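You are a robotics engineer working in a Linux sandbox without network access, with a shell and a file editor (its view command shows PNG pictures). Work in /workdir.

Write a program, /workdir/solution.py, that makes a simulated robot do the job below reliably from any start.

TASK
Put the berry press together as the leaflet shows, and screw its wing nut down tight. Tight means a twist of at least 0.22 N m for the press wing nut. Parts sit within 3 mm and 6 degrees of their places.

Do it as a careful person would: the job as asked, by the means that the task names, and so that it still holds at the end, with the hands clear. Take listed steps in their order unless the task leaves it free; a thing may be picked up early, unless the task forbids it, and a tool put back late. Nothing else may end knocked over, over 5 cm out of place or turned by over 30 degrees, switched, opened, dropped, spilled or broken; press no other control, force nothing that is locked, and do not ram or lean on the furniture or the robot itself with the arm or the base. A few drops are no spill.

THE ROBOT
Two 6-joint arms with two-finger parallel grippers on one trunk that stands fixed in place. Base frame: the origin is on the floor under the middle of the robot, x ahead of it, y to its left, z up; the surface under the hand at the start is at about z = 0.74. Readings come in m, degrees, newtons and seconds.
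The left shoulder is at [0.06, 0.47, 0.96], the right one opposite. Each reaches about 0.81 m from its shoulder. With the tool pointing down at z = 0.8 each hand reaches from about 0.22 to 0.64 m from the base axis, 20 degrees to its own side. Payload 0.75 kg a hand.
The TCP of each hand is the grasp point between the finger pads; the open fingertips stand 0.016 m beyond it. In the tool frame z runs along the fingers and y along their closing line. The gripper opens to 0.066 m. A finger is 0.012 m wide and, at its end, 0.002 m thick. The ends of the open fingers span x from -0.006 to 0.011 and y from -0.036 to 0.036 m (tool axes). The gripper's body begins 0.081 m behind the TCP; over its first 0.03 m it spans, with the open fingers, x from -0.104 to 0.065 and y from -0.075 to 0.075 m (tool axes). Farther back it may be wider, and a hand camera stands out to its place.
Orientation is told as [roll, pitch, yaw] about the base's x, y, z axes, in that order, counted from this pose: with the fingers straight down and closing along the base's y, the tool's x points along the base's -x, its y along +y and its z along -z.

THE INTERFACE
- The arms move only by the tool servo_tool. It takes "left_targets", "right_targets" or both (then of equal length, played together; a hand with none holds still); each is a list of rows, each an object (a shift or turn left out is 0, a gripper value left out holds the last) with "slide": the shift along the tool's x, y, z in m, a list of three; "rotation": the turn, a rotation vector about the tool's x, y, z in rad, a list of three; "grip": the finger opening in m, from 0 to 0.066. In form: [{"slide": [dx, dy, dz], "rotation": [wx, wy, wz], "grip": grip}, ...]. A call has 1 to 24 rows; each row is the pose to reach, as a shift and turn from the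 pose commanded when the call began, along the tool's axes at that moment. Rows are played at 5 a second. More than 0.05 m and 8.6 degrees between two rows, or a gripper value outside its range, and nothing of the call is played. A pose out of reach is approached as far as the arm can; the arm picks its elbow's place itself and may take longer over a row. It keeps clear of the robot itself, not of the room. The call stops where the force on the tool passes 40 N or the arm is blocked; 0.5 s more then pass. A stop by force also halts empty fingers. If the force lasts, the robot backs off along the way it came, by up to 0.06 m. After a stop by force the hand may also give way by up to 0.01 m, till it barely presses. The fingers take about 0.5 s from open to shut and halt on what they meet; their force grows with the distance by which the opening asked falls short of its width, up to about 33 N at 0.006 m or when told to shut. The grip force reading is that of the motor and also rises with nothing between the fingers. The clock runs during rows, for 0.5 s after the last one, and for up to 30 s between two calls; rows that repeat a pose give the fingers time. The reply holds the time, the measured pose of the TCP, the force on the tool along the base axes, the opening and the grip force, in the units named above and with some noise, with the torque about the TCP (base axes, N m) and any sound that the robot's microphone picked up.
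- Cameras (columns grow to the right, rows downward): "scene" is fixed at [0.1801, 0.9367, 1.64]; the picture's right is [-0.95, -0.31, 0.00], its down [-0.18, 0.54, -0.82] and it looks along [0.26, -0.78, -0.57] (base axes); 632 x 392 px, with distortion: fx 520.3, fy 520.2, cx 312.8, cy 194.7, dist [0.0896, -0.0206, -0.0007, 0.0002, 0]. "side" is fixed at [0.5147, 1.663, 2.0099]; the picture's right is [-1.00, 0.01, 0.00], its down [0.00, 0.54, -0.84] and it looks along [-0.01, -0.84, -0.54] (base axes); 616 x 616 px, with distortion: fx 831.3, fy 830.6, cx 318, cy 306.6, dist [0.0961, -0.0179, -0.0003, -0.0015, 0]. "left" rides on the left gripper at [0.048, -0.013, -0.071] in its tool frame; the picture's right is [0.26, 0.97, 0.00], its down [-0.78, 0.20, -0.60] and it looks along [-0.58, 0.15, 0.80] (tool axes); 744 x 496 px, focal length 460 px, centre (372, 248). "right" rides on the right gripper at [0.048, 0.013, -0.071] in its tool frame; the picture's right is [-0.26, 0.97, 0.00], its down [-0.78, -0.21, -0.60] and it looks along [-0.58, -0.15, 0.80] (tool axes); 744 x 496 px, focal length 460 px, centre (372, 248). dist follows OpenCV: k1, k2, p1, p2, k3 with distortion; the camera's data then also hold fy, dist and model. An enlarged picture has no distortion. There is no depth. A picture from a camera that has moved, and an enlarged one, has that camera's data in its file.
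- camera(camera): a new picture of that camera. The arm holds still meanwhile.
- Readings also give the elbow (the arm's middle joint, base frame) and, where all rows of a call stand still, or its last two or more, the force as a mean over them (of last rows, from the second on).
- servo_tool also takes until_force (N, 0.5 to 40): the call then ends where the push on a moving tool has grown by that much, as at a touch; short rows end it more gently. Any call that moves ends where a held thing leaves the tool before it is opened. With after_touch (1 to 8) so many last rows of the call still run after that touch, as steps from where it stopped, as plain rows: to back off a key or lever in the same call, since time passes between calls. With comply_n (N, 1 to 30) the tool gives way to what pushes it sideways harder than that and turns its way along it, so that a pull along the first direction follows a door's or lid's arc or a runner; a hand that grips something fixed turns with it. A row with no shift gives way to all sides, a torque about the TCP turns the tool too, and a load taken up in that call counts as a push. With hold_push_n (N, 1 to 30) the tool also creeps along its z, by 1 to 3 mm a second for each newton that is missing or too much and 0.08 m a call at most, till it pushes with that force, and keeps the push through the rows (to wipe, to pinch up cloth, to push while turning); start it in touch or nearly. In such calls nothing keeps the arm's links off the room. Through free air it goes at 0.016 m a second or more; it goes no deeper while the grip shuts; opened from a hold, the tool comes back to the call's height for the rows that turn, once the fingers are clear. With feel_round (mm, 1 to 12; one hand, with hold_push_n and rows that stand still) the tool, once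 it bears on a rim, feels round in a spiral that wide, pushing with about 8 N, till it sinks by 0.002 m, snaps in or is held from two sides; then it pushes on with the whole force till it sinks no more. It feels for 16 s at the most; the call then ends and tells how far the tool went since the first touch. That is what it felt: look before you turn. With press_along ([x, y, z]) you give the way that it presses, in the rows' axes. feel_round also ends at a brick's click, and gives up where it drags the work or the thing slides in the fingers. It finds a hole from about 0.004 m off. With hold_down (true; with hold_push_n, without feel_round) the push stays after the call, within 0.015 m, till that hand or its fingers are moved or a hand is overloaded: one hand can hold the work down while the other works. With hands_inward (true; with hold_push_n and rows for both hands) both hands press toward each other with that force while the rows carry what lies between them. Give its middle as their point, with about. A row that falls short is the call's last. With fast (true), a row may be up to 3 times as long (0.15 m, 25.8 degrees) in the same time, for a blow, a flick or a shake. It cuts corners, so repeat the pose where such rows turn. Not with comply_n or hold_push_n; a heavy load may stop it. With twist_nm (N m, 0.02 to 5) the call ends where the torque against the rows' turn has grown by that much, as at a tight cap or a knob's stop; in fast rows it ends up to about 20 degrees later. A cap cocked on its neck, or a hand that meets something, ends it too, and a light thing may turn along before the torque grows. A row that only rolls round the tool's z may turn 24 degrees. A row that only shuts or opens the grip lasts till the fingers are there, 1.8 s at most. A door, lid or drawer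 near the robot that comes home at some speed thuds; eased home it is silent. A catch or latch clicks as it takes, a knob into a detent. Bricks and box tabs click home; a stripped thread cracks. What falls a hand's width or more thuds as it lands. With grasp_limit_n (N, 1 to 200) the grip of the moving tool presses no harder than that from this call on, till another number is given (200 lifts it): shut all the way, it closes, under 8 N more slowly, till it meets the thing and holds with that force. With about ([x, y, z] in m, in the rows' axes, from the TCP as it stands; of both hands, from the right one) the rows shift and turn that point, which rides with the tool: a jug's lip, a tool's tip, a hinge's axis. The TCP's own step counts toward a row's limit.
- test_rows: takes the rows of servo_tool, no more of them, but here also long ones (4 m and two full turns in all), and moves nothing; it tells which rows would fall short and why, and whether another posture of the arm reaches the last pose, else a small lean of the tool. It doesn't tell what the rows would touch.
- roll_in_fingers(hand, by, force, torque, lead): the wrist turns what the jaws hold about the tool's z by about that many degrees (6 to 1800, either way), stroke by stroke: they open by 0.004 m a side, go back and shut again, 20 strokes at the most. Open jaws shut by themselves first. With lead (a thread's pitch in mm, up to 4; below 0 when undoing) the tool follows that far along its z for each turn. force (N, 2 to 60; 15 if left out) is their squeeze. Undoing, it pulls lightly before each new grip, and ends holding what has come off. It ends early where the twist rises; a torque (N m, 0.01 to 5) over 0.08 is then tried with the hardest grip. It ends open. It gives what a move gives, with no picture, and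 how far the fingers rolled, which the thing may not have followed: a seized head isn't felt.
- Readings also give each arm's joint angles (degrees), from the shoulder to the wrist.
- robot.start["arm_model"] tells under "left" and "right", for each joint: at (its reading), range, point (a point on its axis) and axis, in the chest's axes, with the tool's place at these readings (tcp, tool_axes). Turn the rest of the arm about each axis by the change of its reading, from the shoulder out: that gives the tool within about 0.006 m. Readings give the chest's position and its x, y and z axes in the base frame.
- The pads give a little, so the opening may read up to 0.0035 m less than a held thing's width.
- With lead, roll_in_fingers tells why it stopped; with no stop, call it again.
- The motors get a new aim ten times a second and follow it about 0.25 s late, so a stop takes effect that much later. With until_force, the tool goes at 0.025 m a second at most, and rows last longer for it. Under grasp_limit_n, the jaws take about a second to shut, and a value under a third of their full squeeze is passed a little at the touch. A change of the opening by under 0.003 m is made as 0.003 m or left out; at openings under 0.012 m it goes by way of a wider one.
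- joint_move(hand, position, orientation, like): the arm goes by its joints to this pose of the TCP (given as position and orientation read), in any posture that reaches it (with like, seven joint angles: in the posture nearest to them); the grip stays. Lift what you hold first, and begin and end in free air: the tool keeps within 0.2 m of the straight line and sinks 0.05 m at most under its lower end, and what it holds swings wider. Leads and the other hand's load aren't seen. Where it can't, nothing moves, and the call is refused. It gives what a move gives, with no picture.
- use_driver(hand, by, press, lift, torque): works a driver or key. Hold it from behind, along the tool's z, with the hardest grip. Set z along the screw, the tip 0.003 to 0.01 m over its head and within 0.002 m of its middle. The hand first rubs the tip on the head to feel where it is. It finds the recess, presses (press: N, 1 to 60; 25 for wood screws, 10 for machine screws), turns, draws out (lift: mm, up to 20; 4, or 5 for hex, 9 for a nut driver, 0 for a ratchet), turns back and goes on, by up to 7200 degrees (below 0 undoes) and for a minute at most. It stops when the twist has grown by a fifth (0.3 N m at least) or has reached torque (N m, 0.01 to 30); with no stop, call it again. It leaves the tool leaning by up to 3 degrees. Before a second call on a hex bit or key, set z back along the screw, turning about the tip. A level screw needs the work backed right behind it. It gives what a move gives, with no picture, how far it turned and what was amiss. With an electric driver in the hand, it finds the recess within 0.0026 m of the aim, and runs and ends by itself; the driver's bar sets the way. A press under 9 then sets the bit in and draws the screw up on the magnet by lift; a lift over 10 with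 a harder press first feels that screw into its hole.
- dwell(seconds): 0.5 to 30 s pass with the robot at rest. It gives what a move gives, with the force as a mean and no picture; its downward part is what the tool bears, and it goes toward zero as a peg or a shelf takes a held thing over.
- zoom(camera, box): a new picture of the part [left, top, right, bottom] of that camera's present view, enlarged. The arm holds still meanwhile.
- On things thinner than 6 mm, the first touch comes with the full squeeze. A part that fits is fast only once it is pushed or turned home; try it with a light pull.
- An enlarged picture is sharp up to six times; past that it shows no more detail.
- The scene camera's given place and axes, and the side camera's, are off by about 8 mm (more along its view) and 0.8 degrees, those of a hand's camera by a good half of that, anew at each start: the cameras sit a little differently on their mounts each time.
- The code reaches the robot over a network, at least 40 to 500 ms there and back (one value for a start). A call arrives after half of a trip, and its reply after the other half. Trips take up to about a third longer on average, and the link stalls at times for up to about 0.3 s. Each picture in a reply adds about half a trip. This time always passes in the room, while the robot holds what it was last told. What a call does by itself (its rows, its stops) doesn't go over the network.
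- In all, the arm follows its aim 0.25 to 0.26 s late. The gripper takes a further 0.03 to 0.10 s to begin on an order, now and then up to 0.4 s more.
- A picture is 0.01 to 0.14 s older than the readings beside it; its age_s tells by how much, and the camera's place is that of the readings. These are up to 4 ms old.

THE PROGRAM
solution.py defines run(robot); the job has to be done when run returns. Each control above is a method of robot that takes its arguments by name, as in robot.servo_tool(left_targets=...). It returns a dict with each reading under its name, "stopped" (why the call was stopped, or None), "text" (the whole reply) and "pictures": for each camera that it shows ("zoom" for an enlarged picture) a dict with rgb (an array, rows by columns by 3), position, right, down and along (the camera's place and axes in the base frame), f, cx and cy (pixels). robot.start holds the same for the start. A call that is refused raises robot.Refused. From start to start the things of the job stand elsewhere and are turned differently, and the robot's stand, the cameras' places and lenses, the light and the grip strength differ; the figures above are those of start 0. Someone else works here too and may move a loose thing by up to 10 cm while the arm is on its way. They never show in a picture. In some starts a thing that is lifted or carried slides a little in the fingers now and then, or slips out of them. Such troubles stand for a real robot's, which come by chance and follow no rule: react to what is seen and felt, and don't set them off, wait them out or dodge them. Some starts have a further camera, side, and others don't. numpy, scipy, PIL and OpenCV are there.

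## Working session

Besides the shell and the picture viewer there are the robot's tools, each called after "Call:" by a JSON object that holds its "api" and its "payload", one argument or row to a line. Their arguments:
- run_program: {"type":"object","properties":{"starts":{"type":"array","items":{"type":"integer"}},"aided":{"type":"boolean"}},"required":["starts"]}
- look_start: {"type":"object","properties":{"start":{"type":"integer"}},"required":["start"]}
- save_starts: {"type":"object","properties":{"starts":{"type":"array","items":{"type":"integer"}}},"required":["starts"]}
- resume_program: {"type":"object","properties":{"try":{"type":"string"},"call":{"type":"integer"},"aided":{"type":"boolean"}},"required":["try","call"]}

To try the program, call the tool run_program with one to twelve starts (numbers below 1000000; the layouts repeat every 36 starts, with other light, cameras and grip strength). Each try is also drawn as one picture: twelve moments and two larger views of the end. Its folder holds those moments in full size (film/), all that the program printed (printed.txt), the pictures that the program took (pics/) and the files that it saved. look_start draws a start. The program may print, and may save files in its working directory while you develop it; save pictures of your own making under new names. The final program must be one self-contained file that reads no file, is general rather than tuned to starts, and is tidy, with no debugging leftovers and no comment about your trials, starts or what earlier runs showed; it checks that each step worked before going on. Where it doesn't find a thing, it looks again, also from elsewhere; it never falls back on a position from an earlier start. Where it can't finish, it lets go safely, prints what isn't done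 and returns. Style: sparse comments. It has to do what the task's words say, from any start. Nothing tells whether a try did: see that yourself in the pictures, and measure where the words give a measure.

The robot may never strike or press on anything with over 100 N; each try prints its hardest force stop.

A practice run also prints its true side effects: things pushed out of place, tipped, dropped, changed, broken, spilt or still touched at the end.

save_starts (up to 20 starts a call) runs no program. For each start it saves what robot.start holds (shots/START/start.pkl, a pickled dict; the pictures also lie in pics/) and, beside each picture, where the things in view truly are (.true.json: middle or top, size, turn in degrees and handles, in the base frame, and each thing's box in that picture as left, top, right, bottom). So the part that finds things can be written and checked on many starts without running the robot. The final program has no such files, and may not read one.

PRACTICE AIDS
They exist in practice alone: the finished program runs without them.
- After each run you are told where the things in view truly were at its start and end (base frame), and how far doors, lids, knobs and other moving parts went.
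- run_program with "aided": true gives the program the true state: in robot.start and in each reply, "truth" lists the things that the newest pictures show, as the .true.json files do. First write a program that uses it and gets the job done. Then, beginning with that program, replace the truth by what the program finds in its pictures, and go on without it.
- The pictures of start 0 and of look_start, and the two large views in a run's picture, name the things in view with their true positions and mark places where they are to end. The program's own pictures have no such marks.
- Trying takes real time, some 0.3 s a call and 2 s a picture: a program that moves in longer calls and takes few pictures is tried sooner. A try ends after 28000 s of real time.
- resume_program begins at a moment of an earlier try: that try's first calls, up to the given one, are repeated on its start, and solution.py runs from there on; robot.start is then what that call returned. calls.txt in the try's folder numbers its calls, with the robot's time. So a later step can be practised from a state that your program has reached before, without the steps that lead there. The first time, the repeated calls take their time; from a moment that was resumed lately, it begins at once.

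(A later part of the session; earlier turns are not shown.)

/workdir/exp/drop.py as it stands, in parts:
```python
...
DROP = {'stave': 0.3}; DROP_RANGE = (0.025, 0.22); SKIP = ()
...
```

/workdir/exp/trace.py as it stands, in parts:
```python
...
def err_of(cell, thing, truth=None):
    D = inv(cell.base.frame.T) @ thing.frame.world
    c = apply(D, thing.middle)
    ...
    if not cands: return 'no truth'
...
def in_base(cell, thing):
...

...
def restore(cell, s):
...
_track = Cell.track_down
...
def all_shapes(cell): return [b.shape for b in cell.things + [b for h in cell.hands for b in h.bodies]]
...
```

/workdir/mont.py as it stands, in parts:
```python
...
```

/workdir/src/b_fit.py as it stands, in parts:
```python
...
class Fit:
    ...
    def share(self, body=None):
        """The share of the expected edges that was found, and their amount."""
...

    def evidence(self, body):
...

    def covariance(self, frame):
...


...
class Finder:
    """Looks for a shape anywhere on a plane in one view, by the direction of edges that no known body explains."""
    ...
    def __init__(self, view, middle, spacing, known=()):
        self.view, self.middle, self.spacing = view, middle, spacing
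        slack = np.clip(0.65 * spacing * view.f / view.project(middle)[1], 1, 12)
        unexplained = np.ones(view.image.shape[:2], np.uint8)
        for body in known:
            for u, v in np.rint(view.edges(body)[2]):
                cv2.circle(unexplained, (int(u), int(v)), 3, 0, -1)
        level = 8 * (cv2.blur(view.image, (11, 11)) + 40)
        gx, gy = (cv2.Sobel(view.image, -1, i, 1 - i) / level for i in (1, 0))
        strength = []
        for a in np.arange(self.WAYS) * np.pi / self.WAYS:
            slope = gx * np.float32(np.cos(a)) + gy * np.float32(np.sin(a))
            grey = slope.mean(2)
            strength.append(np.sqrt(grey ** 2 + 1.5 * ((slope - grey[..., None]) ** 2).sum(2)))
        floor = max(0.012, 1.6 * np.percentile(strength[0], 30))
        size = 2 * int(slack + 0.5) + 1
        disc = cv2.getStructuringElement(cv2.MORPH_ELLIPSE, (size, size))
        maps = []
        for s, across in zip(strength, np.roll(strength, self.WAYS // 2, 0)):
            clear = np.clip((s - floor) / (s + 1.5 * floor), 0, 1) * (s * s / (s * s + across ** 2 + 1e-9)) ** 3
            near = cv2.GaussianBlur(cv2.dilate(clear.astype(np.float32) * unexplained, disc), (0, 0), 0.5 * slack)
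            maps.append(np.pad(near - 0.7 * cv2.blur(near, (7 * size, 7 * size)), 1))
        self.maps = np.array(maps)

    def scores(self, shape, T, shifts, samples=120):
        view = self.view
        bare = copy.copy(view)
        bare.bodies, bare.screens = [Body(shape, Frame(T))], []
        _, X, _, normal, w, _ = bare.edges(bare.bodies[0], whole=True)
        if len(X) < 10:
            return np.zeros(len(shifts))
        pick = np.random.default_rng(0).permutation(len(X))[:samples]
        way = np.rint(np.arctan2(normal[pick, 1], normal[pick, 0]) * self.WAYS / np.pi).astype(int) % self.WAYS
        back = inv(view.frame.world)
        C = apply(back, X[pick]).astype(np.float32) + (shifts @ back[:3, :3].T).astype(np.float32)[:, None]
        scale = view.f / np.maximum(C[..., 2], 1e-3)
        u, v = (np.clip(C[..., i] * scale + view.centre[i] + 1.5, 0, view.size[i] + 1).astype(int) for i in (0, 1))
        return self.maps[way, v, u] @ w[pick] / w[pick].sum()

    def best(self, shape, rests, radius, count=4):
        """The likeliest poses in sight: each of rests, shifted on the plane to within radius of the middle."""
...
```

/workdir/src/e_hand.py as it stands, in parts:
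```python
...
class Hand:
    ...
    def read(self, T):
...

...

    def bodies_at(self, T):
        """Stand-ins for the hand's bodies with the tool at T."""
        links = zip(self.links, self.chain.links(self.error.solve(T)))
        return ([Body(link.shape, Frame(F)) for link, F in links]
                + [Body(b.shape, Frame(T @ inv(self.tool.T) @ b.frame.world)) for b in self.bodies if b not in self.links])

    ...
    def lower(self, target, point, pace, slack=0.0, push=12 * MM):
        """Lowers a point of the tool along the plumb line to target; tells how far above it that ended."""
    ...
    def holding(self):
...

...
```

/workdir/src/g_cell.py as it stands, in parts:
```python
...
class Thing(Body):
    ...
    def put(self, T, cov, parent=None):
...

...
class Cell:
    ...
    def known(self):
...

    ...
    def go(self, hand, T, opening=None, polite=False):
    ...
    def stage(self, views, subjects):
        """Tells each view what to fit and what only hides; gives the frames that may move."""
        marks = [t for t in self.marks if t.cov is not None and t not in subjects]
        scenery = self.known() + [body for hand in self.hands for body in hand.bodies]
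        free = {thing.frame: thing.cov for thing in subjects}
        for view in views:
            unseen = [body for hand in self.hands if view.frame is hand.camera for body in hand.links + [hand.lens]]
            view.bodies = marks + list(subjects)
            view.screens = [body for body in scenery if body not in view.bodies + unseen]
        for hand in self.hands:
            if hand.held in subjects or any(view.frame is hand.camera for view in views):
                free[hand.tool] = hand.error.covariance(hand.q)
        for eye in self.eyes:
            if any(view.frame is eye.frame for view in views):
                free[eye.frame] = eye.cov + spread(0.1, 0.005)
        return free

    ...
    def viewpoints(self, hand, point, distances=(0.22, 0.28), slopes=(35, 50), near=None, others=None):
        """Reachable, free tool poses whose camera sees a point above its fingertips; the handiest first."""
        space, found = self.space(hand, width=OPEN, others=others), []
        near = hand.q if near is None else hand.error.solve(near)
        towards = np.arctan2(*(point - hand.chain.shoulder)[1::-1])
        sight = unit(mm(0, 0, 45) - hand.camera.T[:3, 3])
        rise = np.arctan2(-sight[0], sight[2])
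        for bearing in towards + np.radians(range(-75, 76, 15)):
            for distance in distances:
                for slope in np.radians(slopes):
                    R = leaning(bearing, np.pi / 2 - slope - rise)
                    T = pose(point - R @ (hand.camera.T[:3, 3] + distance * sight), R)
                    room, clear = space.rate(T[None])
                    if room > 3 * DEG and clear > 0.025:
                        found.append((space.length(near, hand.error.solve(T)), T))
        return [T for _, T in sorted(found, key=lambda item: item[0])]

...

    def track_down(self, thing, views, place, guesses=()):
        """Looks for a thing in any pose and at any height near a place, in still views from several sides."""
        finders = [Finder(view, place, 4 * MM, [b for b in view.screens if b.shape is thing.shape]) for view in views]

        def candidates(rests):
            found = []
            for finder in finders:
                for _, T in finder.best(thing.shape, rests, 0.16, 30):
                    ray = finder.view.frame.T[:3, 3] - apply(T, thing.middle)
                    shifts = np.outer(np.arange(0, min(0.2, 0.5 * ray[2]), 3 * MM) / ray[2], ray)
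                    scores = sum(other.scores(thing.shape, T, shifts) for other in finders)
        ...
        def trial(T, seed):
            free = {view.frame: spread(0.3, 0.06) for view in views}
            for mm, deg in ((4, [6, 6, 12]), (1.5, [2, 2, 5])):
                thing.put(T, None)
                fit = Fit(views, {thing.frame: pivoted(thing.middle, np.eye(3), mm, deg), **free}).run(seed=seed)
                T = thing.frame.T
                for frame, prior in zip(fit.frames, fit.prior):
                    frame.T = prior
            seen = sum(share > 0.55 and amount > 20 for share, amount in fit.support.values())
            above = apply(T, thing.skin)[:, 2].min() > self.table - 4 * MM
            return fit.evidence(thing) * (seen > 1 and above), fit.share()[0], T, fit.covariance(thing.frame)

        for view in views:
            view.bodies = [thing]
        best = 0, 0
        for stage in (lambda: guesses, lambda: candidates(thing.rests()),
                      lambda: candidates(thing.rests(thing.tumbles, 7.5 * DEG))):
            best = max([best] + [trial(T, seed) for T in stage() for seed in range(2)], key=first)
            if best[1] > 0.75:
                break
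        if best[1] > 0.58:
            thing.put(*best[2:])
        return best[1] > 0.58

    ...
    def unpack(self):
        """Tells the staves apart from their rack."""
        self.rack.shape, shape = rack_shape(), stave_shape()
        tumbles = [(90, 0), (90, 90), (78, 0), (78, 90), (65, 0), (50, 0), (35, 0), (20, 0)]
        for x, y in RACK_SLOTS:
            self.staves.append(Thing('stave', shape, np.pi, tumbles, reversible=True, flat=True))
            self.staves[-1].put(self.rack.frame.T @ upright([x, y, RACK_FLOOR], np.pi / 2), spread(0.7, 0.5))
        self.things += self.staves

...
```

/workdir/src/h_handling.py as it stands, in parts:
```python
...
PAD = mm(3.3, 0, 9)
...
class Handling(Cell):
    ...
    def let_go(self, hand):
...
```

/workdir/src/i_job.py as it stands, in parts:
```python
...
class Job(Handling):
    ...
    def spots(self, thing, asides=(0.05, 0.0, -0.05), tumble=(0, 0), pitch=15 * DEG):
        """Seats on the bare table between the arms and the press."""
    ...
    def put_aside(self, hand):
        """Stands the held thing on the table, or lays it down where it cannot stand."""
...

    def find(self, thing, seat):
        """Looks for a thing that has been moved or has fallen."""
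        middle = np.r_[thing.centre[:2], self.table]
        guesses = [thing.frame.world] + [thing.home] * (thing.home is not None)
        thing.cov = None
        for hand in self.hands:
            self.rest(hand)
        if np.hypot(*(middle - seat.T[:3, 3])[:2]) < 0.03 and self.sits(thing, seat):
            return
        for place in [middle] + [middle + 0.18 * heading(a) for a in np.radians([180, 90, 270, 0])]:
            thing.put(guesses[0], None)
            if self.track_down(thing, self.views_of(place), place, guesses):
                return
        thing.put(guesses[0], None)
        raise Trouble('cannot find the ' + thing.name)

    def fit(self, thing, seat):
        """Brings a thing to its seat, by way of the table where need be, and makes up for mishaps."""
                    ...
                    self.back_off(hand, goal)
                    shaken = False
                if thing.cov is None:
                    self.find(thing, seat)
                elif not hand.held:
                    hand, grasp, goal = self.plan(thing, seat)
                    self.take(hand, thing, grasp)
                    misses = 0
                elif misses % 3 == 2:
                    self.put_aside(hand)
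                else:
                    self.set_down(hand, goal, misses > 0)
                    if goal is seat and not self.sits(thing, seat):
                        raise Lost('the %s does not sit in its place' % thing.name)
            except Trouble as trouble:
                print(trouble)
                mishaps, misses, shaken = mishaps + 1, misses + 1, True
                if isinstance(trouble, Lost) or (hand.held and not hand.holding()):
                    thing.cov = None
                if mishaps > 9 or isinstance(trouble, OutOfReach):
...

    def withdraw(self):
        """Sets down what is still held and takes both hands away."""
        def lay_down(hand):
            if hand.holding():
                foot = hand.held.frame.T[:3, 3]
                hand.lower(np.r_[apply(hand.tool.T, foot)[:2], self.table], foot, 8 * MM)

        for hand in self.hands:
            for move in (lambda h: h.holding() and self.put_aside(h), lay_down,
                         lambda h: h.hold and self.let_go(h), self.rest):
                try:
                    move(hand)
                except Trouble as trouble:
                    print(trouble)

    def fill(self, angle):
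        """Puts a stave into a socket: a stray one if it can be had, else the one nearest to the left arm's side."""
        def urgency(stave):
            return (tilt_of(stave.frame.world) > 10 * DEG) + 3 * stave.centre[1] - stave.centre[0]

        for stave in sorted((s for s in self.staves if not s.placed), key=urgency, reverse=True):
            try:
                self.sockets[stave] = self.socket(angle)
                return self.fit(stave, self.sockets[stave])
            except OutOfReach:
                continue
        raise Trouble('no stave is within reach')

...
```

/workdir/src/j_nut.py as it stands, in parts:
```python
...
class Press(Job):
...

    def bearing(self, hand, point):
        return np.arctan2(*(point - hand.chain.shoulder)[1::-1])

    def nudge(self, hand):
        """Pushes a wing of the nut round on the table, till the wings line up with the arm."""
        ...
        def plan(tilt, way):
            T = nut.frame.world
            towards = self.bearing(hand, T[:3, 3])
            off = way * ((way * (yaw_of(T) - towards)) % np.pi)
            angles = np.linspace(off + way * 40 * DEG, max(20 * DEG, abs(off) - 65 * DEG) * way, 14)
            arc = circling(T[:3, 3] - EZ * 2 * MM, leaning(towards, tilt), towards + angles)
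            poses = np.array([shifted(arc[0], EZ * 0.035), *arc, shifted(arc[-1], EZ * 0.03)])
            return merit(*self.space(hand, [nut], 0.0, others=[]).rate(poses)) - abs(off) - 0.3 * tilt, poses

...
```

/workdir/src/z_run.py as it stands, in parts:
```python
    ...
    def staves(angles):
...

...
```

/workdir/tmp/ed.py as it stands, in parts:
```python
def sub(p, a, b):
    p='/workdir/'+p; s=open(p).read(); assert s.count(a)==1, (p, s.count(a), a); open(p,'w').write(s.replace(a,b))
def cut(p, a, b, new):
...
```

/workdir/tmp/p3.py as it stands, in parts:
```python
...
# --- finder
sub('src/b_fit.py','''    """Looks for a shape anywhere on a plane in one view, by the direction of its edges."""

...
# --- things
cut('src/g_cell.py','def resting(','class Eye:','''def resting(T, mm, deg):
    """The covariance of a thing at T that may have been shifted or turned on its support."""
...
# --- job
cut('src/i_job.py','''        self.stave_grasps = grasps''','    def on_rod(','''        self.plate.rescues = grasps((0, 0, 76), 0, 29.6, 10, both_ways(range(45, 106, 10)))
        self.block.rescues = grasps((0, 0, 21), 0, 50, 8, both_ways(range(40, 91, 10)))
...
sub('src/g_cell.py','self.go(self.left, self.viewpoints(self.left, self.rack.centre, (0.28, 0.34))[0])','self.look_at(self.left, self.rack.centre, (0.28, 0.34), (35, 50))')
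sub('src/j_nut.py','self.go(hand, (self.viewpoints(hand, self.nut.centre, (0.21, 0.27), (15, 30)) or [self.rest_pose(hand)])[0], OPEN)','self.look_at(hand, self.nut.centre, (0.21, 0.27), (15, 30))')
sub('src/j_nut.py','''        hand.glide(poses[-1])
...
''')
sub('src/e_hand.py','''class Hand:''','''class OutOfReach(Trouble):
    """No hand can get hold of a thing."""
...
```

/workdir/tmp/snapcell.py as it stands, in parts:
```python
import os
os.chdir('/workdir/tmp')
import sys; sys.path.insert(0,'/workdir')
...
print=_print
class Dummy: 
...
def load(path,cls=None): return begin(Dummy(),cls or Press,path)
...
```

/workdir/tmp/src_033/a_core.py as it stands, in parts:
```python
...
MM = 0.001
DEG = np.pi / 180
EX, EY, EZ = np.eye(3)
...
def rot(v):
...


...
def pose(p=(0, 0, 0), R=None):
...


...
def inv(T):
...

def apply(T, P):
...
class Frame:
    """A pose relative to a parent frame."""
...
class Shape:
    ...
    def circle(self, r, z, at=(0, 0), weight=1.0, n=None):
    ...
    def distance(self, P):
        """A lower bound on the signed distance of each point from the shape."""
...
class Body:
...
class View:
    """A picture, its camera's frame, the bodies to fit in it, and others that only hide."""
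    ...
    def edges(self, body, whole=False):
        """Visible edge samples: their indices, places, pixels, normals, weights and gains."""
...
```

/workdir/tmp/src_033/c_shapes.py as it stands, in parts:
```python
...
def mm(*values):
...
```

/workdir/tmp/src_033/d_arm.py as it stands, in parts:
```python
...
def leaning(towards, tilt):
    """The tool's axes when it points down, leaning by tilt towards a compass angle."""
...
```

```bash
cd /workdir && cat > tmp/p4.py <<'EOF'
import sys; sys.path.insert(0,'/workdir/tmp')
from ed import *
sub('src/g_cell.py',"""            above = apply(T, thing.skin)[:, 2].min() > self.table - 4 * MM
            return fit.evidence(thing) * (seen > 1 and above), fit.share()[0], T, fit.covariance(thing.frame)
""","""            possible = seen > 1 and not self.clashes(thing, T)
            return fit.evidence(thing) * possible, fit.share()[0], T, fit.covariance(thing.frame)
""")
sub('src/g_cell.py',"""    def track_down(self""","""    def clashes(self, thing, T):
        \"\"\"Whether a thing at T would reach into the table or into something that stands firm.\"\"\"
        points = apply(T, thing.skin)
        firm = [t for t in self.known() if t is not thing and (t.placed or t in self.marks)]
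        depths = [t.shape.distance(apply(inv(t.frame.world), points)).min() for t in firm]
        return min(depths + [points[:, 2].min() - self.table]) < -3.5 * MM

    def track_down(self""")
sub('src/i_job.py',"""                elif misses % 3 == 2:
                    self.put_aside(hand)
                else:
""","""                elif misses > 3:
                    thing.cov = None
                    self.lay_down(hand)
                elif misses > 1:
                    self.put_aside(hand)
                else:
""")
cut('src/i_job.py',"    def withdraw(self):","    def fill(self","""    def withdraw(self):
        \"\"\"Sets down what is still held and takes both hands away.\"\"\"
        for hand in self.hands:
            for move in (lambda h: h.holding() and self.put_aside(h), lambda h: h.holding() and self.lay_down(h),
                         lambda h: h.hold and self.let_go(h), self.rest):
                try:
                    move(hand)
                except Trouble as trouble:
                    print(trouble)

""")
sub('src/i_job.py',"""    def find(self, thing, seat):""","""    def lay_down(self, hand):
        \"\"\"Lowers the held thing by feel onto the bare table, however it sits in the fingers, and lets go.\"\"\"
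        side = np.sign(hand.chain.shoulder[1])
        for spot in self.spots(hand.held, side * np.array([0.2, 0.1, 0.3, 0.0]))[:1]:
            place = spot.T[:3, 3]
            self.go(hand, pose(place + EZ * 0.15, leaning(self.bearing(hand, place), 20 * DEG)))
        hand.lower(np.r_[apply(hand.tool.T, PAD)[:2], self.table + 15 * MM], PAD, 8 * MM)
        self.let_go(hand)

    def find(self, thing, seat):""")
sub('src/j_nut.py',"""    def bearing(self, hand, point):
        return np.arctan2(*(point - hand.chain.shoulder)[1::-1])

""","")
sub('src/e_hand.py',"""    def bodies_at(self, T):""","""    def bearing(self, point):
        return np.arctan2(*(point - self.chain.shoulder)[1::-1])

    def bodies_at(self, T):""")
sub('src/g_cell.py',"towards = np.arctan2(*(point - hand.chain.shoulder)[1::-1])","towards = hand.bearing(point)")
import re
for f in ('src/j_nut.py','src/i_job.py'):
    s=open('/workdir/'+f).read(); s=s.replace('self.bearing(hand, ','hand.bearing('); open('/workdir/'+f,'w').write(s)
EOF
python3 tmp/p4.py && grep -n "bearing(" src/*.py; cat > tmp/retrack.py <<'EOF'
exec(open('/workdir/tmp/snapcell.py').read())
def retrack(path):
    pre,vs,i,place,guesses,truth=pickle.load(open(path,'rb'))
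    spy=Dummy(); spy.start=pickle.load(open(pre['start'] or os.path.join(os.path.dirname(path),'start.pkl'),'rb'))
    cell=Press(spy); restore(cell,pre); shapes=all_shapes(cell); views=[]
    for png,f,c,T,screens in vs:
        v=View(dict(rgb=cv2.imdecode(png,1),f=f,cx=c[0]+.5,cy=c[1]+.5,position=[0,0,0],right=EX,down=EY,along=EZ),Frame(T))
        v.bodies,v.screens=[],[Body(shapes[k],Frame(F)) for k,F in screens]; views.append(v)
    th=cell.things[i]; t0=time.time(); r=_track(cell,th,views,place,guesses)
    print(path[-32:],r,in_base(cell,th),err_of(cell,th,truth),'%.0fs'%(time.time()-t0),flush=True)
    return cell,th,views
if __name__=='__main__':
    for p in sys.argv[1:]: retrack(os.path.join('/workdir',p))
EOF
nproc; ls runs/034_start*/track*.pkl | xargs -P 6 -n 1 python3 tmp/retrack.py 2>&1 | sort | cut -c1-170
```

```text
src/e_hand.py:69:    def bearing(self, point):
src/g_cell.py:212:        towards = hand.bearing(point)
src/i_job.py:134:            self.go(hand, pose(place + EZ * 0.15, leaning(hand.bearing(place), 20 * DEG)))
src/j_nut.py:27:            towards = hand.bearing(T[:3, 3])
src/j_nut.py:55:            lined_up = upright(T[:3, 3], hand.bearing(T[:3, 3]))
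2
Still running in the background as job /tmp/bash_jobs.1000/22fe19643356 (pid 7571).
```

```bash
cat /tmp/bash_jobs.1000/22fe19643356/stdout | tail -32 | sed 's/^.*034_//' | cut -c1-150
```

```text
src/j_nut.py:27:            towards = hand.bearing(T[:3, 3])
src/j_nut.py:55:            lined_up = upright(T[:3, 3], hand.bearing(T[:3, 3]))
2
start23/track040.pkl False xyz [ -5.8 366.    2.7] yaw 1.5 tilt 88.6 ERR 2.8 52.1 -16.0 yaw 1.5 tilt 88.6/90 168s
start23/track069.pkl False xyz [-32.4 293.3   8.9] yaw 5.7 tilt 88.9 ERR -24.8 -20.7 -10.1 yaw 5.7 tilt 88.9/90 169s
start23/track078.pkl True xyz [-26.2 206.7   8.2] yaw 89.6 tilt 12.5 ERR -0.0 0.6 -1.1 yaw -0.4 tilt 12.5/12 56s
start23/track087.pkl True xyz [ 19.9 104.9  13.9] yaw -92.4 tilt 75.5 ERR 0.2 0.2 -0.3 yaw -1.4 tilt 75.5/104 236s
start24/track027.pkl True xyz [  90.8 -211.1    1.2] yaw 50.0 tilt 0.3 ERR -0.2 -1.2 1.2 yaw 0.0 tilt 0.3/0 12s
start24/track047.pkl True xyz [ -3.2 437.1   3.1] yaw 6.1 tilt 76.3 ERR 0.5 -0.0 -0.9 yaw 0.1 tilt 76.3/104 168s
start24/track100.pkl False xyz [-48.3 336.2  14.4] yaw 82.6 tilt 90.7 ERR -13.3 130.8 -49.3 yaw -7.4 tilt 90.7/0 229s
start24/track126.pkl True xyz [-32.2 292.8  12.9] yaw -10.0 tilt 89.9 ERR -43.4 130.9 -37.0 yaw 88.0 tilt 89.9/42 224s
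start25/track052.pkl False xyz [ -83.8 -102.6    8. ] yaw 176.2 tilt 83.6 ERR -114.2 -97.0 -80.9 yaw 26.2 tilt 83.6/0 240s
start25/track058.pkl False xyz [-150.2  -57.1    0.6] yaw 165.1 tilt 78.1 ERR -20.6 -183.4 7.0 yaw -45.9 tilt 78.1/90 240s
start25/track064.pkl True xyz [-160.2  227.4    4.4] yaw 31.3 tilt 90.1 ERR 0.5 0.5 -0.7 yaw 0.3 tilt 90.1/90 237s
start25/track097.pkl True xyz [-195.8  170.8    4.6] yaw 14.6 tilt 90.0 ERR -0.6 0.7 -0.3 yaw -0.4 tilt 90.0/90 234s
start25/track145.pkl True xyz [ 67.7 205.7  22. ] yaw 90.0 tilt 0.2 ERR -0.1 -0.3 14.0 yaw 0.0 tilt 0.2/0 177s
start25/track165.pkl True xyz [ -47.1 -205.2    0.3] yaw -106.5 tilt 0.1 ERR 1.9 -0.2 0.1 yaw -0.5 tilt 0.1/0 10s
start26/track039.pkl True xyz [ 27.9 324.2  21.1] yaw 88.4 tilt 13.9 ERR 0.8 -0.0 -1.5 yaw -0.6 tilt 13.9/14 25s
start26/track059.pkl True xyz [-240.4  -19.     4.6] yaw 73.1 tilt 90.1 ERR -0.7 0.2 -0.4 yaw 0.1 tilt 90.1/90 223s
start26/track078.pkl False xyz [-32.8 179.9  15.3] yaw 137.8 tilt 90.1 ERR -4.7 28.9 -47.8 yaw 47.8 tilt 90.1/0 173s
start26/track138.pkl True xyz [ -78.2 -225.3    0.2] yaw 80.8 tilt 0.0 ERR -0.2 -0.3 -0.0 yaw 23.8 tilt 0.0/0 12s
start27/track047.pkl True xyz [ 19.6 206.6   8.6] yaw 89.7 tilt 6.5 ERR -0.6 0.4 -0.8 yaw 0.7 tilt 6.5/6 35s
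start27/track065.pkl True xyz [-26.4 270.1   8.2] yaw 89.8 tilt 12.3 ERR -0.1 -0.0 -1.0 yaw -0.2 tilt 12.3/12 5s
start27/track074.pkl True xyz [-145.8   97.4    3.9] yaw 154.9 tilt 90.0 ERR -0.0 0.5 -1.0 yaw 1.9 tilt 90.0/90 232s
start27/track092.pkl True xyz [ -6.5 267.7  24.2] yaw 155.2 tilt 90.2 ERR 0.8 -0.0 -1.0 yaw -0.8 tilt 90.2/90 171s
start27/track100.pkl True xyz [-114.5  342.2    5. ] yaw 35.6 tilt 86.8 ERR 0.6 -0.3 -0.9 yaw 3.6 tilt 86.8/87 175s
start27/track130.pkl True xyz [ 21.6 281.4  34.2] yaw 86.1 tilt 89.8 ERR -0.1 0.6 -0.6 yaw -21.9 tilt 89.8/90 165s
start27/track144.pkl True xyz [-230.7  -85.2    4.2] yaw 154.8 tilt 89.9 ERR -0.5 0.2 -0.7 yaw 0.8 tilt 89.9/90 161s
start27/track180.pkl True xyz [ -92.8 -224.3    0.7] yaw 97.1 tilt 0.0 ERR -0.8 -0.2 0.5 yaw 0.1 tilt 0.0/0 12s
start28/track062.pkl True xyz [-134.9   -7.1   14.9] yaw 91.3 tilt 89.9 ERR -0.4 -0.1 -0.1 yaw -89.7 tilt 89.9/90 124s
start28/track100.pkl True xyz [-182.2   19.5    3.7] yaw 29.8 tilt 89.9 ERR -0.1 0.2 -1.3 yaw -1.2 tilt 89.9/90 117s
start28/track132.pkl True xyz [-108.  -167.4    6.5] yaw 165.8 tilt 5.1 ERR -0.3 0.0 -0.8 yaw 0.8 tilt 5.1/5 53s
```

```bash
cd /workdir && python3 mont.py tmp/m.png 3 0.6 runs/034_start24/v126_t[0-4].jpg; cat > tmp/q.py <<'EOF'
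exec(open('/workdir/tmp/snapcell.py').read())
for path,xyz,tilt in (('034_start25/track145.pkl',(68.3,205.8,7.1),0),('034_start23/track040.pkl',(-26.5,271.1,7.5),12.3)):
    pre=pickle.load(open('/workdir/runs/'+path,'rb'))[0]
    spy=Dummy(); spy.start=pickle.load(open('/workdir/runs/'+os.path.dirname(path)+'/start.pkl','rb'))
    cell=Press(spy); restore(cell,pre); th=cell.staves[0]
    T=cell.base.frame.T@pose(mm(*xyz),rot(EY*-tilt*DEG)@rot(EZ*np.pi/2))
    P=apply(T,th.skin)
    print(in_base(cell,cell.rack), cell.table, [(t.name,round(t.shape.distance(apply(inv(t.frame.world),P)).min()*1000,1)) for t in cell.marks], (P[:,2].min()-cell.table)*1000)
EOF
python3 tmp/q.py; grep -n "def rack_shape" -A16 src/c_shapes.py
```

```text
xyz [ 20.2 270.   -0.8] yaw -0.0 tilt 0.2 0.7392619533290138 [('base', np.float64(86.8)), ('rack', np.float32(-3.5))] 7.999099918170605
xyz [ 20.2 270.2  -0.9] yaw -0.0 tilt 0.1 0.7392552599451733 [('base', np.float64(139.2)), ('rack', np.float32(-3.9))] 7.68052767373939
46:def rack_shape(full=False):
47-    s = Shape(2.5 * MM)
48-    s.box(pose(mm(0, 0, 3.9)), mm(132.1, 190.3, 7.7), 1.5 * MM, bottom=0.4)
49-    for x, y in RACK_SLOTS:
50-        s.box(pose([x, y, 14 * MM]), mm(21.8, 36.7, 12), bottom=0.3, weight=0.7)
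51-        if full:
52-            s.box(pose([x, y, RACK_FLOOR + STAVE[2] / 2]), STAVE[[1, 0, 2]], bottom=0)
53-    return s
54-
55-
56-def stave_shape():
57-    s = Shape(1.5 * MM)
58-    s.box(pose([0, 0, STAVE[2] / 2]), mm(30.1, 9.9, 110), 0.8 * MM)
59-    return s
60-
61-
62-def turned_shape(steps, bevel=0.0):
```

View /workdir/tmp/m.png

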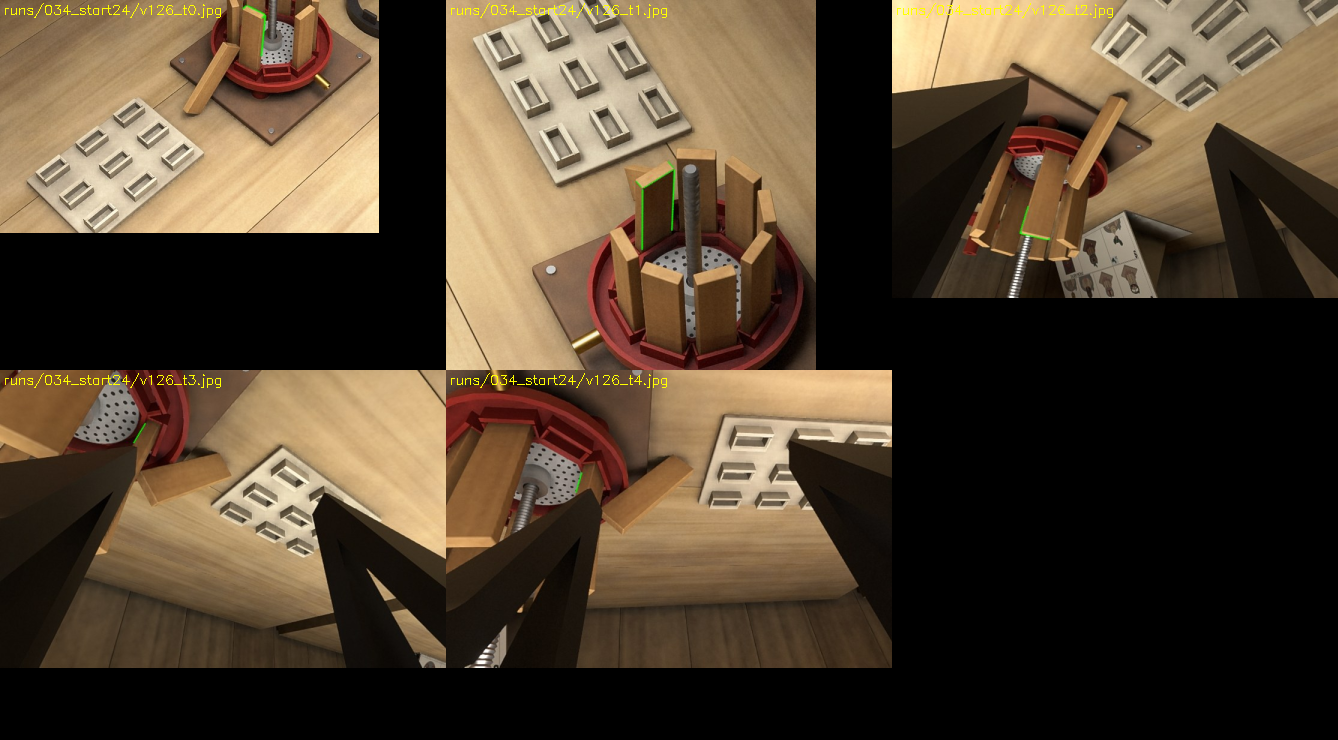

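```bash
cd /workdir && cat > tmp/p5.py <<'EOF'
import sys; sys.path.insert(0,'/workdir/tmp')
from ed import *
sub('src/b_fit.py',"""        unexplained = np.ones(view.image.shape[:2], np.uint8)
        for body in known:
            for u, v in np.rint(view.edges(body)[2]):
                cv2.circle(unexplained, (int(u), int(v)), 3, 0, -1)
""","""        self.unexplained = np.ones((self.WAYS, *view.image.shape[:2]), np.uint8)
        for body in known:
            for way, v, u in zip(*self.cells(body)):
                for near in range(way - 1, way + 2):
                    cv2.circle(self.unexplained[near % self.WAYS], (int(u), int(v)), 3, 0, -1)
""")
sub('src/b_fit.py',"for s, across in zip(strength, np.roll(strength, self.WAYS // 2, 0)):","for s, across, unexplained in zip(strength, np.roll(strength, self.WAYS // 2, 0), self.unexplained):")
sub('src/b_fit.py',"""    def scores(self, shape""","""    def way(self, normal):
        return np.rint(np.arctan2(normal[:, 1], normal[:, 0]) * self.WAYS / np.pi).astype(int) % self.WAYS

    def cells(self, body):
        \"\"\"The direction, the row and the column of each edge point of a body.\"\"\"
        uv, normal = self.view.edges(body)[2:4]
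        return self.way(normal), *np.rint(uv).astype(int).T[::-1]

    def scores(self, shape""")
sub('src/b_fit.py',"""        way = np.rint(np.arctan2(normal[pick, 1], normal[pick, 0]) * self.WAYS / np.pi).astype(int) % self.WAYS
""","")
sub('src/b_fit.py',"self.maps[way, v, u]","self.maps[self.way(normal[pick]), v, u]")
sub('src/g_cell.py',"Finder(view, place, 4 * MM, [b for b in view.screens if b.shape is thing.shape])","Finder(view, place, 4 * MM, view.screens)")
sub('src/g_cell.py',"""                T = thing.frame.T
                for frame, prior""","""                T, novel = thing.frame.T, np.concatenate([f.unexplained[f.cells(thing)] for f in finders])
                for frame, prior""")
sub('src/g_cell.py',"""            possible = seen > 1 and not self.clashes(thing, T)
            return fit.evidence(thing) * possible,""","""            possible = seen > 1 and not self.clashes(thing, T)
            if DEBUG: print('   ev %.0f share %.2f novel %.2f seen %d clash %s' % (fit.evidence(thing), fit.share()[0], novel.mean(), seen, self.clashes(thing, T)), in_base(self, type('X', (), dict(frame=Frame(T)))))
            return fit.evidence(thing) * possible,""")
cut('src/g_cell.py',"        points = apply(T, thing.skin)\n        firm","\n    def track_down","""        points = apply(T, thing.skin)
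        firm = [t for t in self.known() if t is not thing and (t.placed or t in self.marks)]
        depths = np.min([t.shape.distance(apply(inv(t.frame.world), points)) for t in firm], 0)
        return points[:, 2].min() < self.table - 4 * MM or (depths < 0).mean() > 0.25
""")
sub('src/g_cell.py',"[(90, 0), (90, 90), (78, 0), (78, 90), (65, 0), (50, 0), (35, 0), (20, 0)]","[(tilt, roll) for tilt in (90, 78, 65, 50, 35, 20) for roll in (0, 90)]")
EOF
python3 tmp/p5.py; grep -n "def edges" -A32 src/a_core.py; cat > tmp/q.py <<'EOF'
import re
exec(open('/workdir/tmp/retrack.py').read().split("if __name__")[0])
DEBUG=True
class Stop(Exception): pass
def nob(*a,**k): raise Stop()
Finder.best=nob
for path in sorted(glob.glob('/workdir/runs/034_start*/track*.pkl')):
    n=int(path[-7:-4]); tr=open(os.path.dirname(path)+'/trace.txt').read()
    # pose found in the run is in the next dump or the snap; refit from the printed numbers where the roll is known
    pre,vs,i,place,guesses,truth=pickle.load(open(path,'rb'))
    nxt=[p for p in sorted(glob.glob(os.path.dirname(path)+'/see*.pkl')) if int(p[-7:-4])>n]
    print(path[-20:], len(guesses))
    break
EOF
```

```text
295:    def edges(self, body, whole=False):
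296-        """Visible edge samples: their indices, places, pixels, normals, weights and gains."""
297-        W, cam = body.frame.world, self.frame.world
298-        P, D, w = body.shape.outline(apply(inv(W), cam[:3, 3]))
299-        X, D = apply(W, P), D @ W[:3, :3].T
300-        uv, depth = self.project(X)
301-        along = (self.project(X + D * 1e-4)[0] - uv) * (body.shape.pitch / 1e-4)
302-        length = np.linalg.norm(along, axis=1)
303-        keep = np.flatnonzero((whole | self.inside(uv)) & (depth > 0.02) & (length > 0.5 * (not whole)))
304-        keep = keep[~self.hidden(X[keep], body)]
305-        X, uv, depth, along = X[keep], uv[keep], depth[keep], unit(along[keep])
306-        normal = np.c_[-along[:, 1], along[:, 0]]
307-        gain = np.c_[normal * self.f, -(normal * (uv - self.centre)).sum(1)] / depth[:, None]
308-        return keep, X, uv, normal, w[keep] * np.minimum(length[keep] / 4, 1), gain @ cam[:3, :3].T
309-
310-    def profiles(self, uv, normal, reach):
311-        """Edge strength across each sample, at whole pixel offsets from -reach to reach."""
312-        s = np.arange(-reach - 1, reach + 2, dtype=np.float32)
313-        total = 0
314-        for t in (-2, -1, 0, 1, 2):
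315-            x = uv[:, :1] + normal[:, :1] * s + normal[:, 1:] * t
316-            y = uv[:, 1:] + normal[:, 1:] * s - normal[:, :1] * t
317-            total = total + cv2.remap(self.image, x.astype(np.float32), y.astype(np.float32),
318-                                      cv2.INTER_LINEAR, borderMode=cv2.BORDER_REPLICATE)
319-        level = uniform_filter1d(total, 11, axis=1, mode='nearest')[:, 1:-1] + 5 * 40
320-        slope = (total[:, 2:] - total[:, :-2]) / (2 * level)
321-        grey = slope.mean(2)
322-        return np.sqrt(grey ** 2 + 1.5 * ((slope - grey[..., None]) ** 2).sum(2))
```

```bash
cd /workdir && sed -i 's/^def retrack(path):/DEBUG=True\ndef retrack(path):/' tmp/retrack.py && mkdir -p tmp/rt && rm -f tmp/rt/* && (export OMP_NUM_THREADS=1 OPENBLAS_NUM_THREADS=1; ls runs/034_start*/track*.pkl | xargs -P 2 -n 1 sh -c 'python3 tmp/retrack.py $0 > tmp/rt/$(echo $0 | sed "s/.*start//; s/\//_/").txt 2>&1'); for f in tmp/rt/*; do tail -1 $f | sed 's/^.*034_start//' | cut -c1-130; grep "^   ev" $f | sort -k2 -n -r | head -1 | cut -c1-60; done
```

```text
23/track040.pkl True xyz [-26.5 270.8   7.5] yaw 90.3 tilt 12.3 ERR -0.2 0.6 -1.7 yaw 0.3 tilt 12.3/12 6s
   ev 117 share 0.83 novel 0.82 seen 4 clash False xyz [-26.
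23/track069.pkl True xyz [ 19.9 106.1  14.5] yaw -92.3 tilt 76.0 ERR 0.4 1.5 -0.1 yaw -2.3 tilt 76.0/104 46s
   ev 140 share 0.98 novel 0.93 seen 3 clash False xyz [ 19.
23/track078.pkl True xyz [ 19.9 105.1  14.1] yaw -92.3 tilt 75.7 ERR 0.3 0.4 -0.3 yaw -2.3 tilt 75.7/104 58s
   ev 219 share 0.97 novel 0.87 seen 4 clash False xyz [ 19.
23/track087.pkl True xyz [-79.6 206.8   7.9] yaw 124.0 tilt 75.4 ERR 0.7 -0.2 -1.2 yaw -15.0 tilt 75.4/75 62s
   ev 315 share 0.90 novel 0.95 seen 5 clash False xyz [-79.
24/track027.pkl True xyz [  90.8 -211.1    1.2] yaw 50.0 tilt 0.3 ERR -0.2 -1.2 1.2 yaw 0.0 tilt 0.3/0 2s
   ev 382 share 0.91 novel 1.00 seen 4 clash False xyz [  90
24/track047.pkl True xyz [ -3.2 437.1   3.1] yaw 6.1 tilt 76.3 ERR 0.5 -0.0 -0.9 yaw 0.1 tilt 76.3/104 48s
   ev 215 share 0.98 novel 0.95 seen 4 clash False xyz [ -3.
24/track100.pkl True xyz [-26.6 206.8  10.1] yaw 90.2 tilt 14.1 ERR -0.1 0.7 -0.6 yaw -1.8 tilt 14.1/14 7s
   ev 219 share 0.91 novel 0.92 seen 5 clash False xyz [-26.
24/track126.pkl True xyz [ 13.7 143.3   8.6] yaw 84.7 tilt 42.1 ERR 0.5 -0.5 -0.6 yaw 2.7 tilt 42.1/42 70s
   ev 240 share 0.93 novel 0.94 seen 4 clash False xyz [ 13.
25/track052.pkl False xyz [-153.4  150.2   30. ] yaw 8.8 tilt 82.2 ERR -21.5 -84.3 32.6 yaw -22.2 tilt 82.2/90 66s
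   ev 22 share 0.48 novel 0.48 seen 2 clash False xyz [ 8.1 
25/track058.pkl False xyz [-150.2  -57.1    0.6] yaw 165.1 tilt 78.1 ERR -20.6 -183.4 7.0 yaw -45.9 tilt 78.1/90 65s
   ev 62 share 0.55 novel 1.00 seen 2 clash False xyz [-152.
25/track064.pkl True xyz [-102.8  133.6    4.1] yaw -148.5 tilt 90.0 ERR 0.5 0.5 -0.9 yaw 0.5 tilt 90.0/90 65s
   ev 278 share 0.85 novel 1.00 seen 5 clash False xyz [-160
25/track097.pkl True xyz [-195.8  170.8    4.6] yaw 14.6 tilt 90.0 ERR -0.6 0.7 -0.3 yaw -0.4 tilt 90.0/90 66s
   ev 243 share 0.86 novel 1.00 seen 5 clash False xyz [-195
25/track145.pkl True xyz [ 68.3 205.8   7.1] yaw -90.0 tilt 0.1 ERR 0.2 -0.1 -0.9 yaw 0.0 tilt 0.1/0 2s
   ev 205 share 0.97 novel 0.93 seen 4 clash False xyz [ 68.
25/track165.pkl True xyz [ -47.1 -205.2    0.3] yaw -106.5 tilt 0.1 ERR 1.9 -0.2 0.1 yaw -0.5 tilt 0.1/0 2s
   ev 797 share 0.85 novel 1.00 seen 4 clash False xyz [ -47
26/track039.pkl True xyz [ 27.9 324.2  21.1] yaw 88.4 tilt 13.9 ERR 0.8 -0.0 -1.5 yaw -0.6 tilt 13.9/14 6s
   ev 206 share 0.98 novel 0.93 seen 4 clash False xyz [ 27.
26/track059.pkl True xyz [-240.4  -19.     4.6] yaw 73.1 tilt 90.1 ERR -0.7 0.2 -0.4 yaw 0.1 tilt 90.1/90 67s
   ev 235 share 0.81 novel 1.00 seen 5 clash False xyz [-240
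26/track078.pkl True xyz [-26.1 269.7   7.9] yaw -90.5 tilt 12.4 ERR 0.1 -0.1 -1.4 yaw -0.5 tilt 12.4/12 2s
   ev 180 share 0.97 novel 0.91 seen 3 clash False xyz [-26.
26/track138.pkl True xyz [ -78.2 -225.3    0.2] yaw 80.8 tilt 0.0 ERR -0.2 -0.3 -0.0 yaw 23.8 tilt 0.0/0 2s
   ev 471 share 0.79 novel 1.00 seen 3 clash False xyz [ -78
27/track047.pkl True xyz [ 19.9 206.8   8.2] yaw 88.5 tilt 6.5 ERR -0.3 0.6 -1.1 yaw -0.5 tilt 6.5/6 6s
   ev 98 share 0.96 novel 0.65 seen 3 clash False xyz [ 19.9
27/track065.pkl True xyz [-26.4 270.1   8.2] yaw 89.8 tilt 12.3 ERR -0.1 -0.0 -1.0 yaw -0.2 tilt 12.3/12 1s
   ev 172 share 0.91 novel 0.91 seen 4 clash False xyz [-26.
27/track074.pkl True xyz [-145.8   97.4    3.9] yaw 154.9 tilt 90.0 ERR -0.0 0.5 -1.0 yaw 1.9 tilt 90.0/90 62s
   ev 250 share 0.93 novel 1.00 seen 5 clash False xyz [-145
27/track092.pkl True xyz [ -6.5 267.7  24.2] yaw 155.2 tilt 90.2 ERR 0.8 -0.0 -1.0 yaw -0.8 tilt 90.2/90 49s
   ev 254 share 0.97 novel 0.87 seen 4 clash False xyz [ -6.
27/track100.pkl True xyz [-114.5  342.2    5. ] yaw 35.6 tilt 86.8 ERR 0.6 -0.3 -0.9 yaw 3.6 tilt 86.8/87 49s
   ev 285 share 0.95 novel 0.98 seen 4 clash False xyz [-114
27/track130.pkl True xyz [ 21.6 281.4  34.2] yaw 86.1 tilt 89.8 ERR -0.1 0.6 -0.5 yaw -21.9 tilt 89.8/90 48s
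   ev 229 share 0.99 novel 0.91 seen 4 clash False xyz [ 21.
27/track144.pkl True xyz [-182.4   13.5    4.8] yaw -27.1 tilt 90.1 ERR -0.6 0.1 -0.2 yaw -1.1 tilt 90.1/90 62s
   ev 292 share 0.93 novel 1.00 seen 5 clash False xyz [-182
27/track180.pkl True xyz [ -92.8 -224.3    0.7] yaw 97.1 tilt 0.0 ERR -0.8 -0.2 0.5 yaw 0.1 tilt 0.0/0 2s
   ev 894 share 0.90 novel 1.00 seen 4 clash False xyz [ -92
28/track062.pkl True xyz [-135.    -7.2   15.2] yaw 91.3 tilt 89.9 ERR -0.5 -0.2 0.3 yaw -89.7 tilt 89.9/90 57s
   ev 220 share 0.99 novel 1.00 seen 4 clash False xyz [-135
28/track100.pkl True xyz [-182.2   19.5    3.7] yaw 29.8 tilt 89.9 ERR -0.1 0.2 -1.3 yaw -1.2 tilt 89.9/90 53s
   ev 217 share 0.91 novel 1.00 seen 4 clash False xyz [-182
28/track132.pkl True xyz [-108.  -167.4    6.5] yaw 165.8 tilt 5.1 ERR -0.3 0.0 -0.8 yaw 0.8 tilt 5.1/5 10s
   ev 791 share 0.84 novel 0.98 seen 5 clash False xyz [-108
```

```bash
cd /workdir && python3 - <<'EOF'
import sys; sys.path.insert(0,'/workdir/tmp')
from ed import *
cut('src/g_cell.py',"            possible = seen > 1","\n        for view in views:\n            view.bodies = [thing]","""            possible = seen > 1 and novel.mean() > 0.55 and not self.clashes(thing, T)
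            return fit.evidence(thing) * possible, fit.share()[0], T, fit.covariance(thing.frame)
""")
sub('src/g_cell.py',"""        if best[1] > 0.58:
            thing.put(*best[2:])
        return best[1] > 0.58""","""        if best[1] > 0.64:
            thing.put(*best[2:])
        return best[1] > 0.64""")
EOF
grep -n DEBUG src/*.py; cat > tmp/res.py <<'EOF'
SKIP = ('staves', 'hoop', 'screwing'); DROP = {'drain grid': .8, 'pressing plate': .8, 'pressing block': .8, 'thrust collar': .8, 'wing nut': .8}; DROP_RANGE = (0.025, 0.3)
EOF
python3 build.py exp/trace.py src/z_run.py exp/full.py exp/drop.py tmp/res.py
```

```text
(no output)
```

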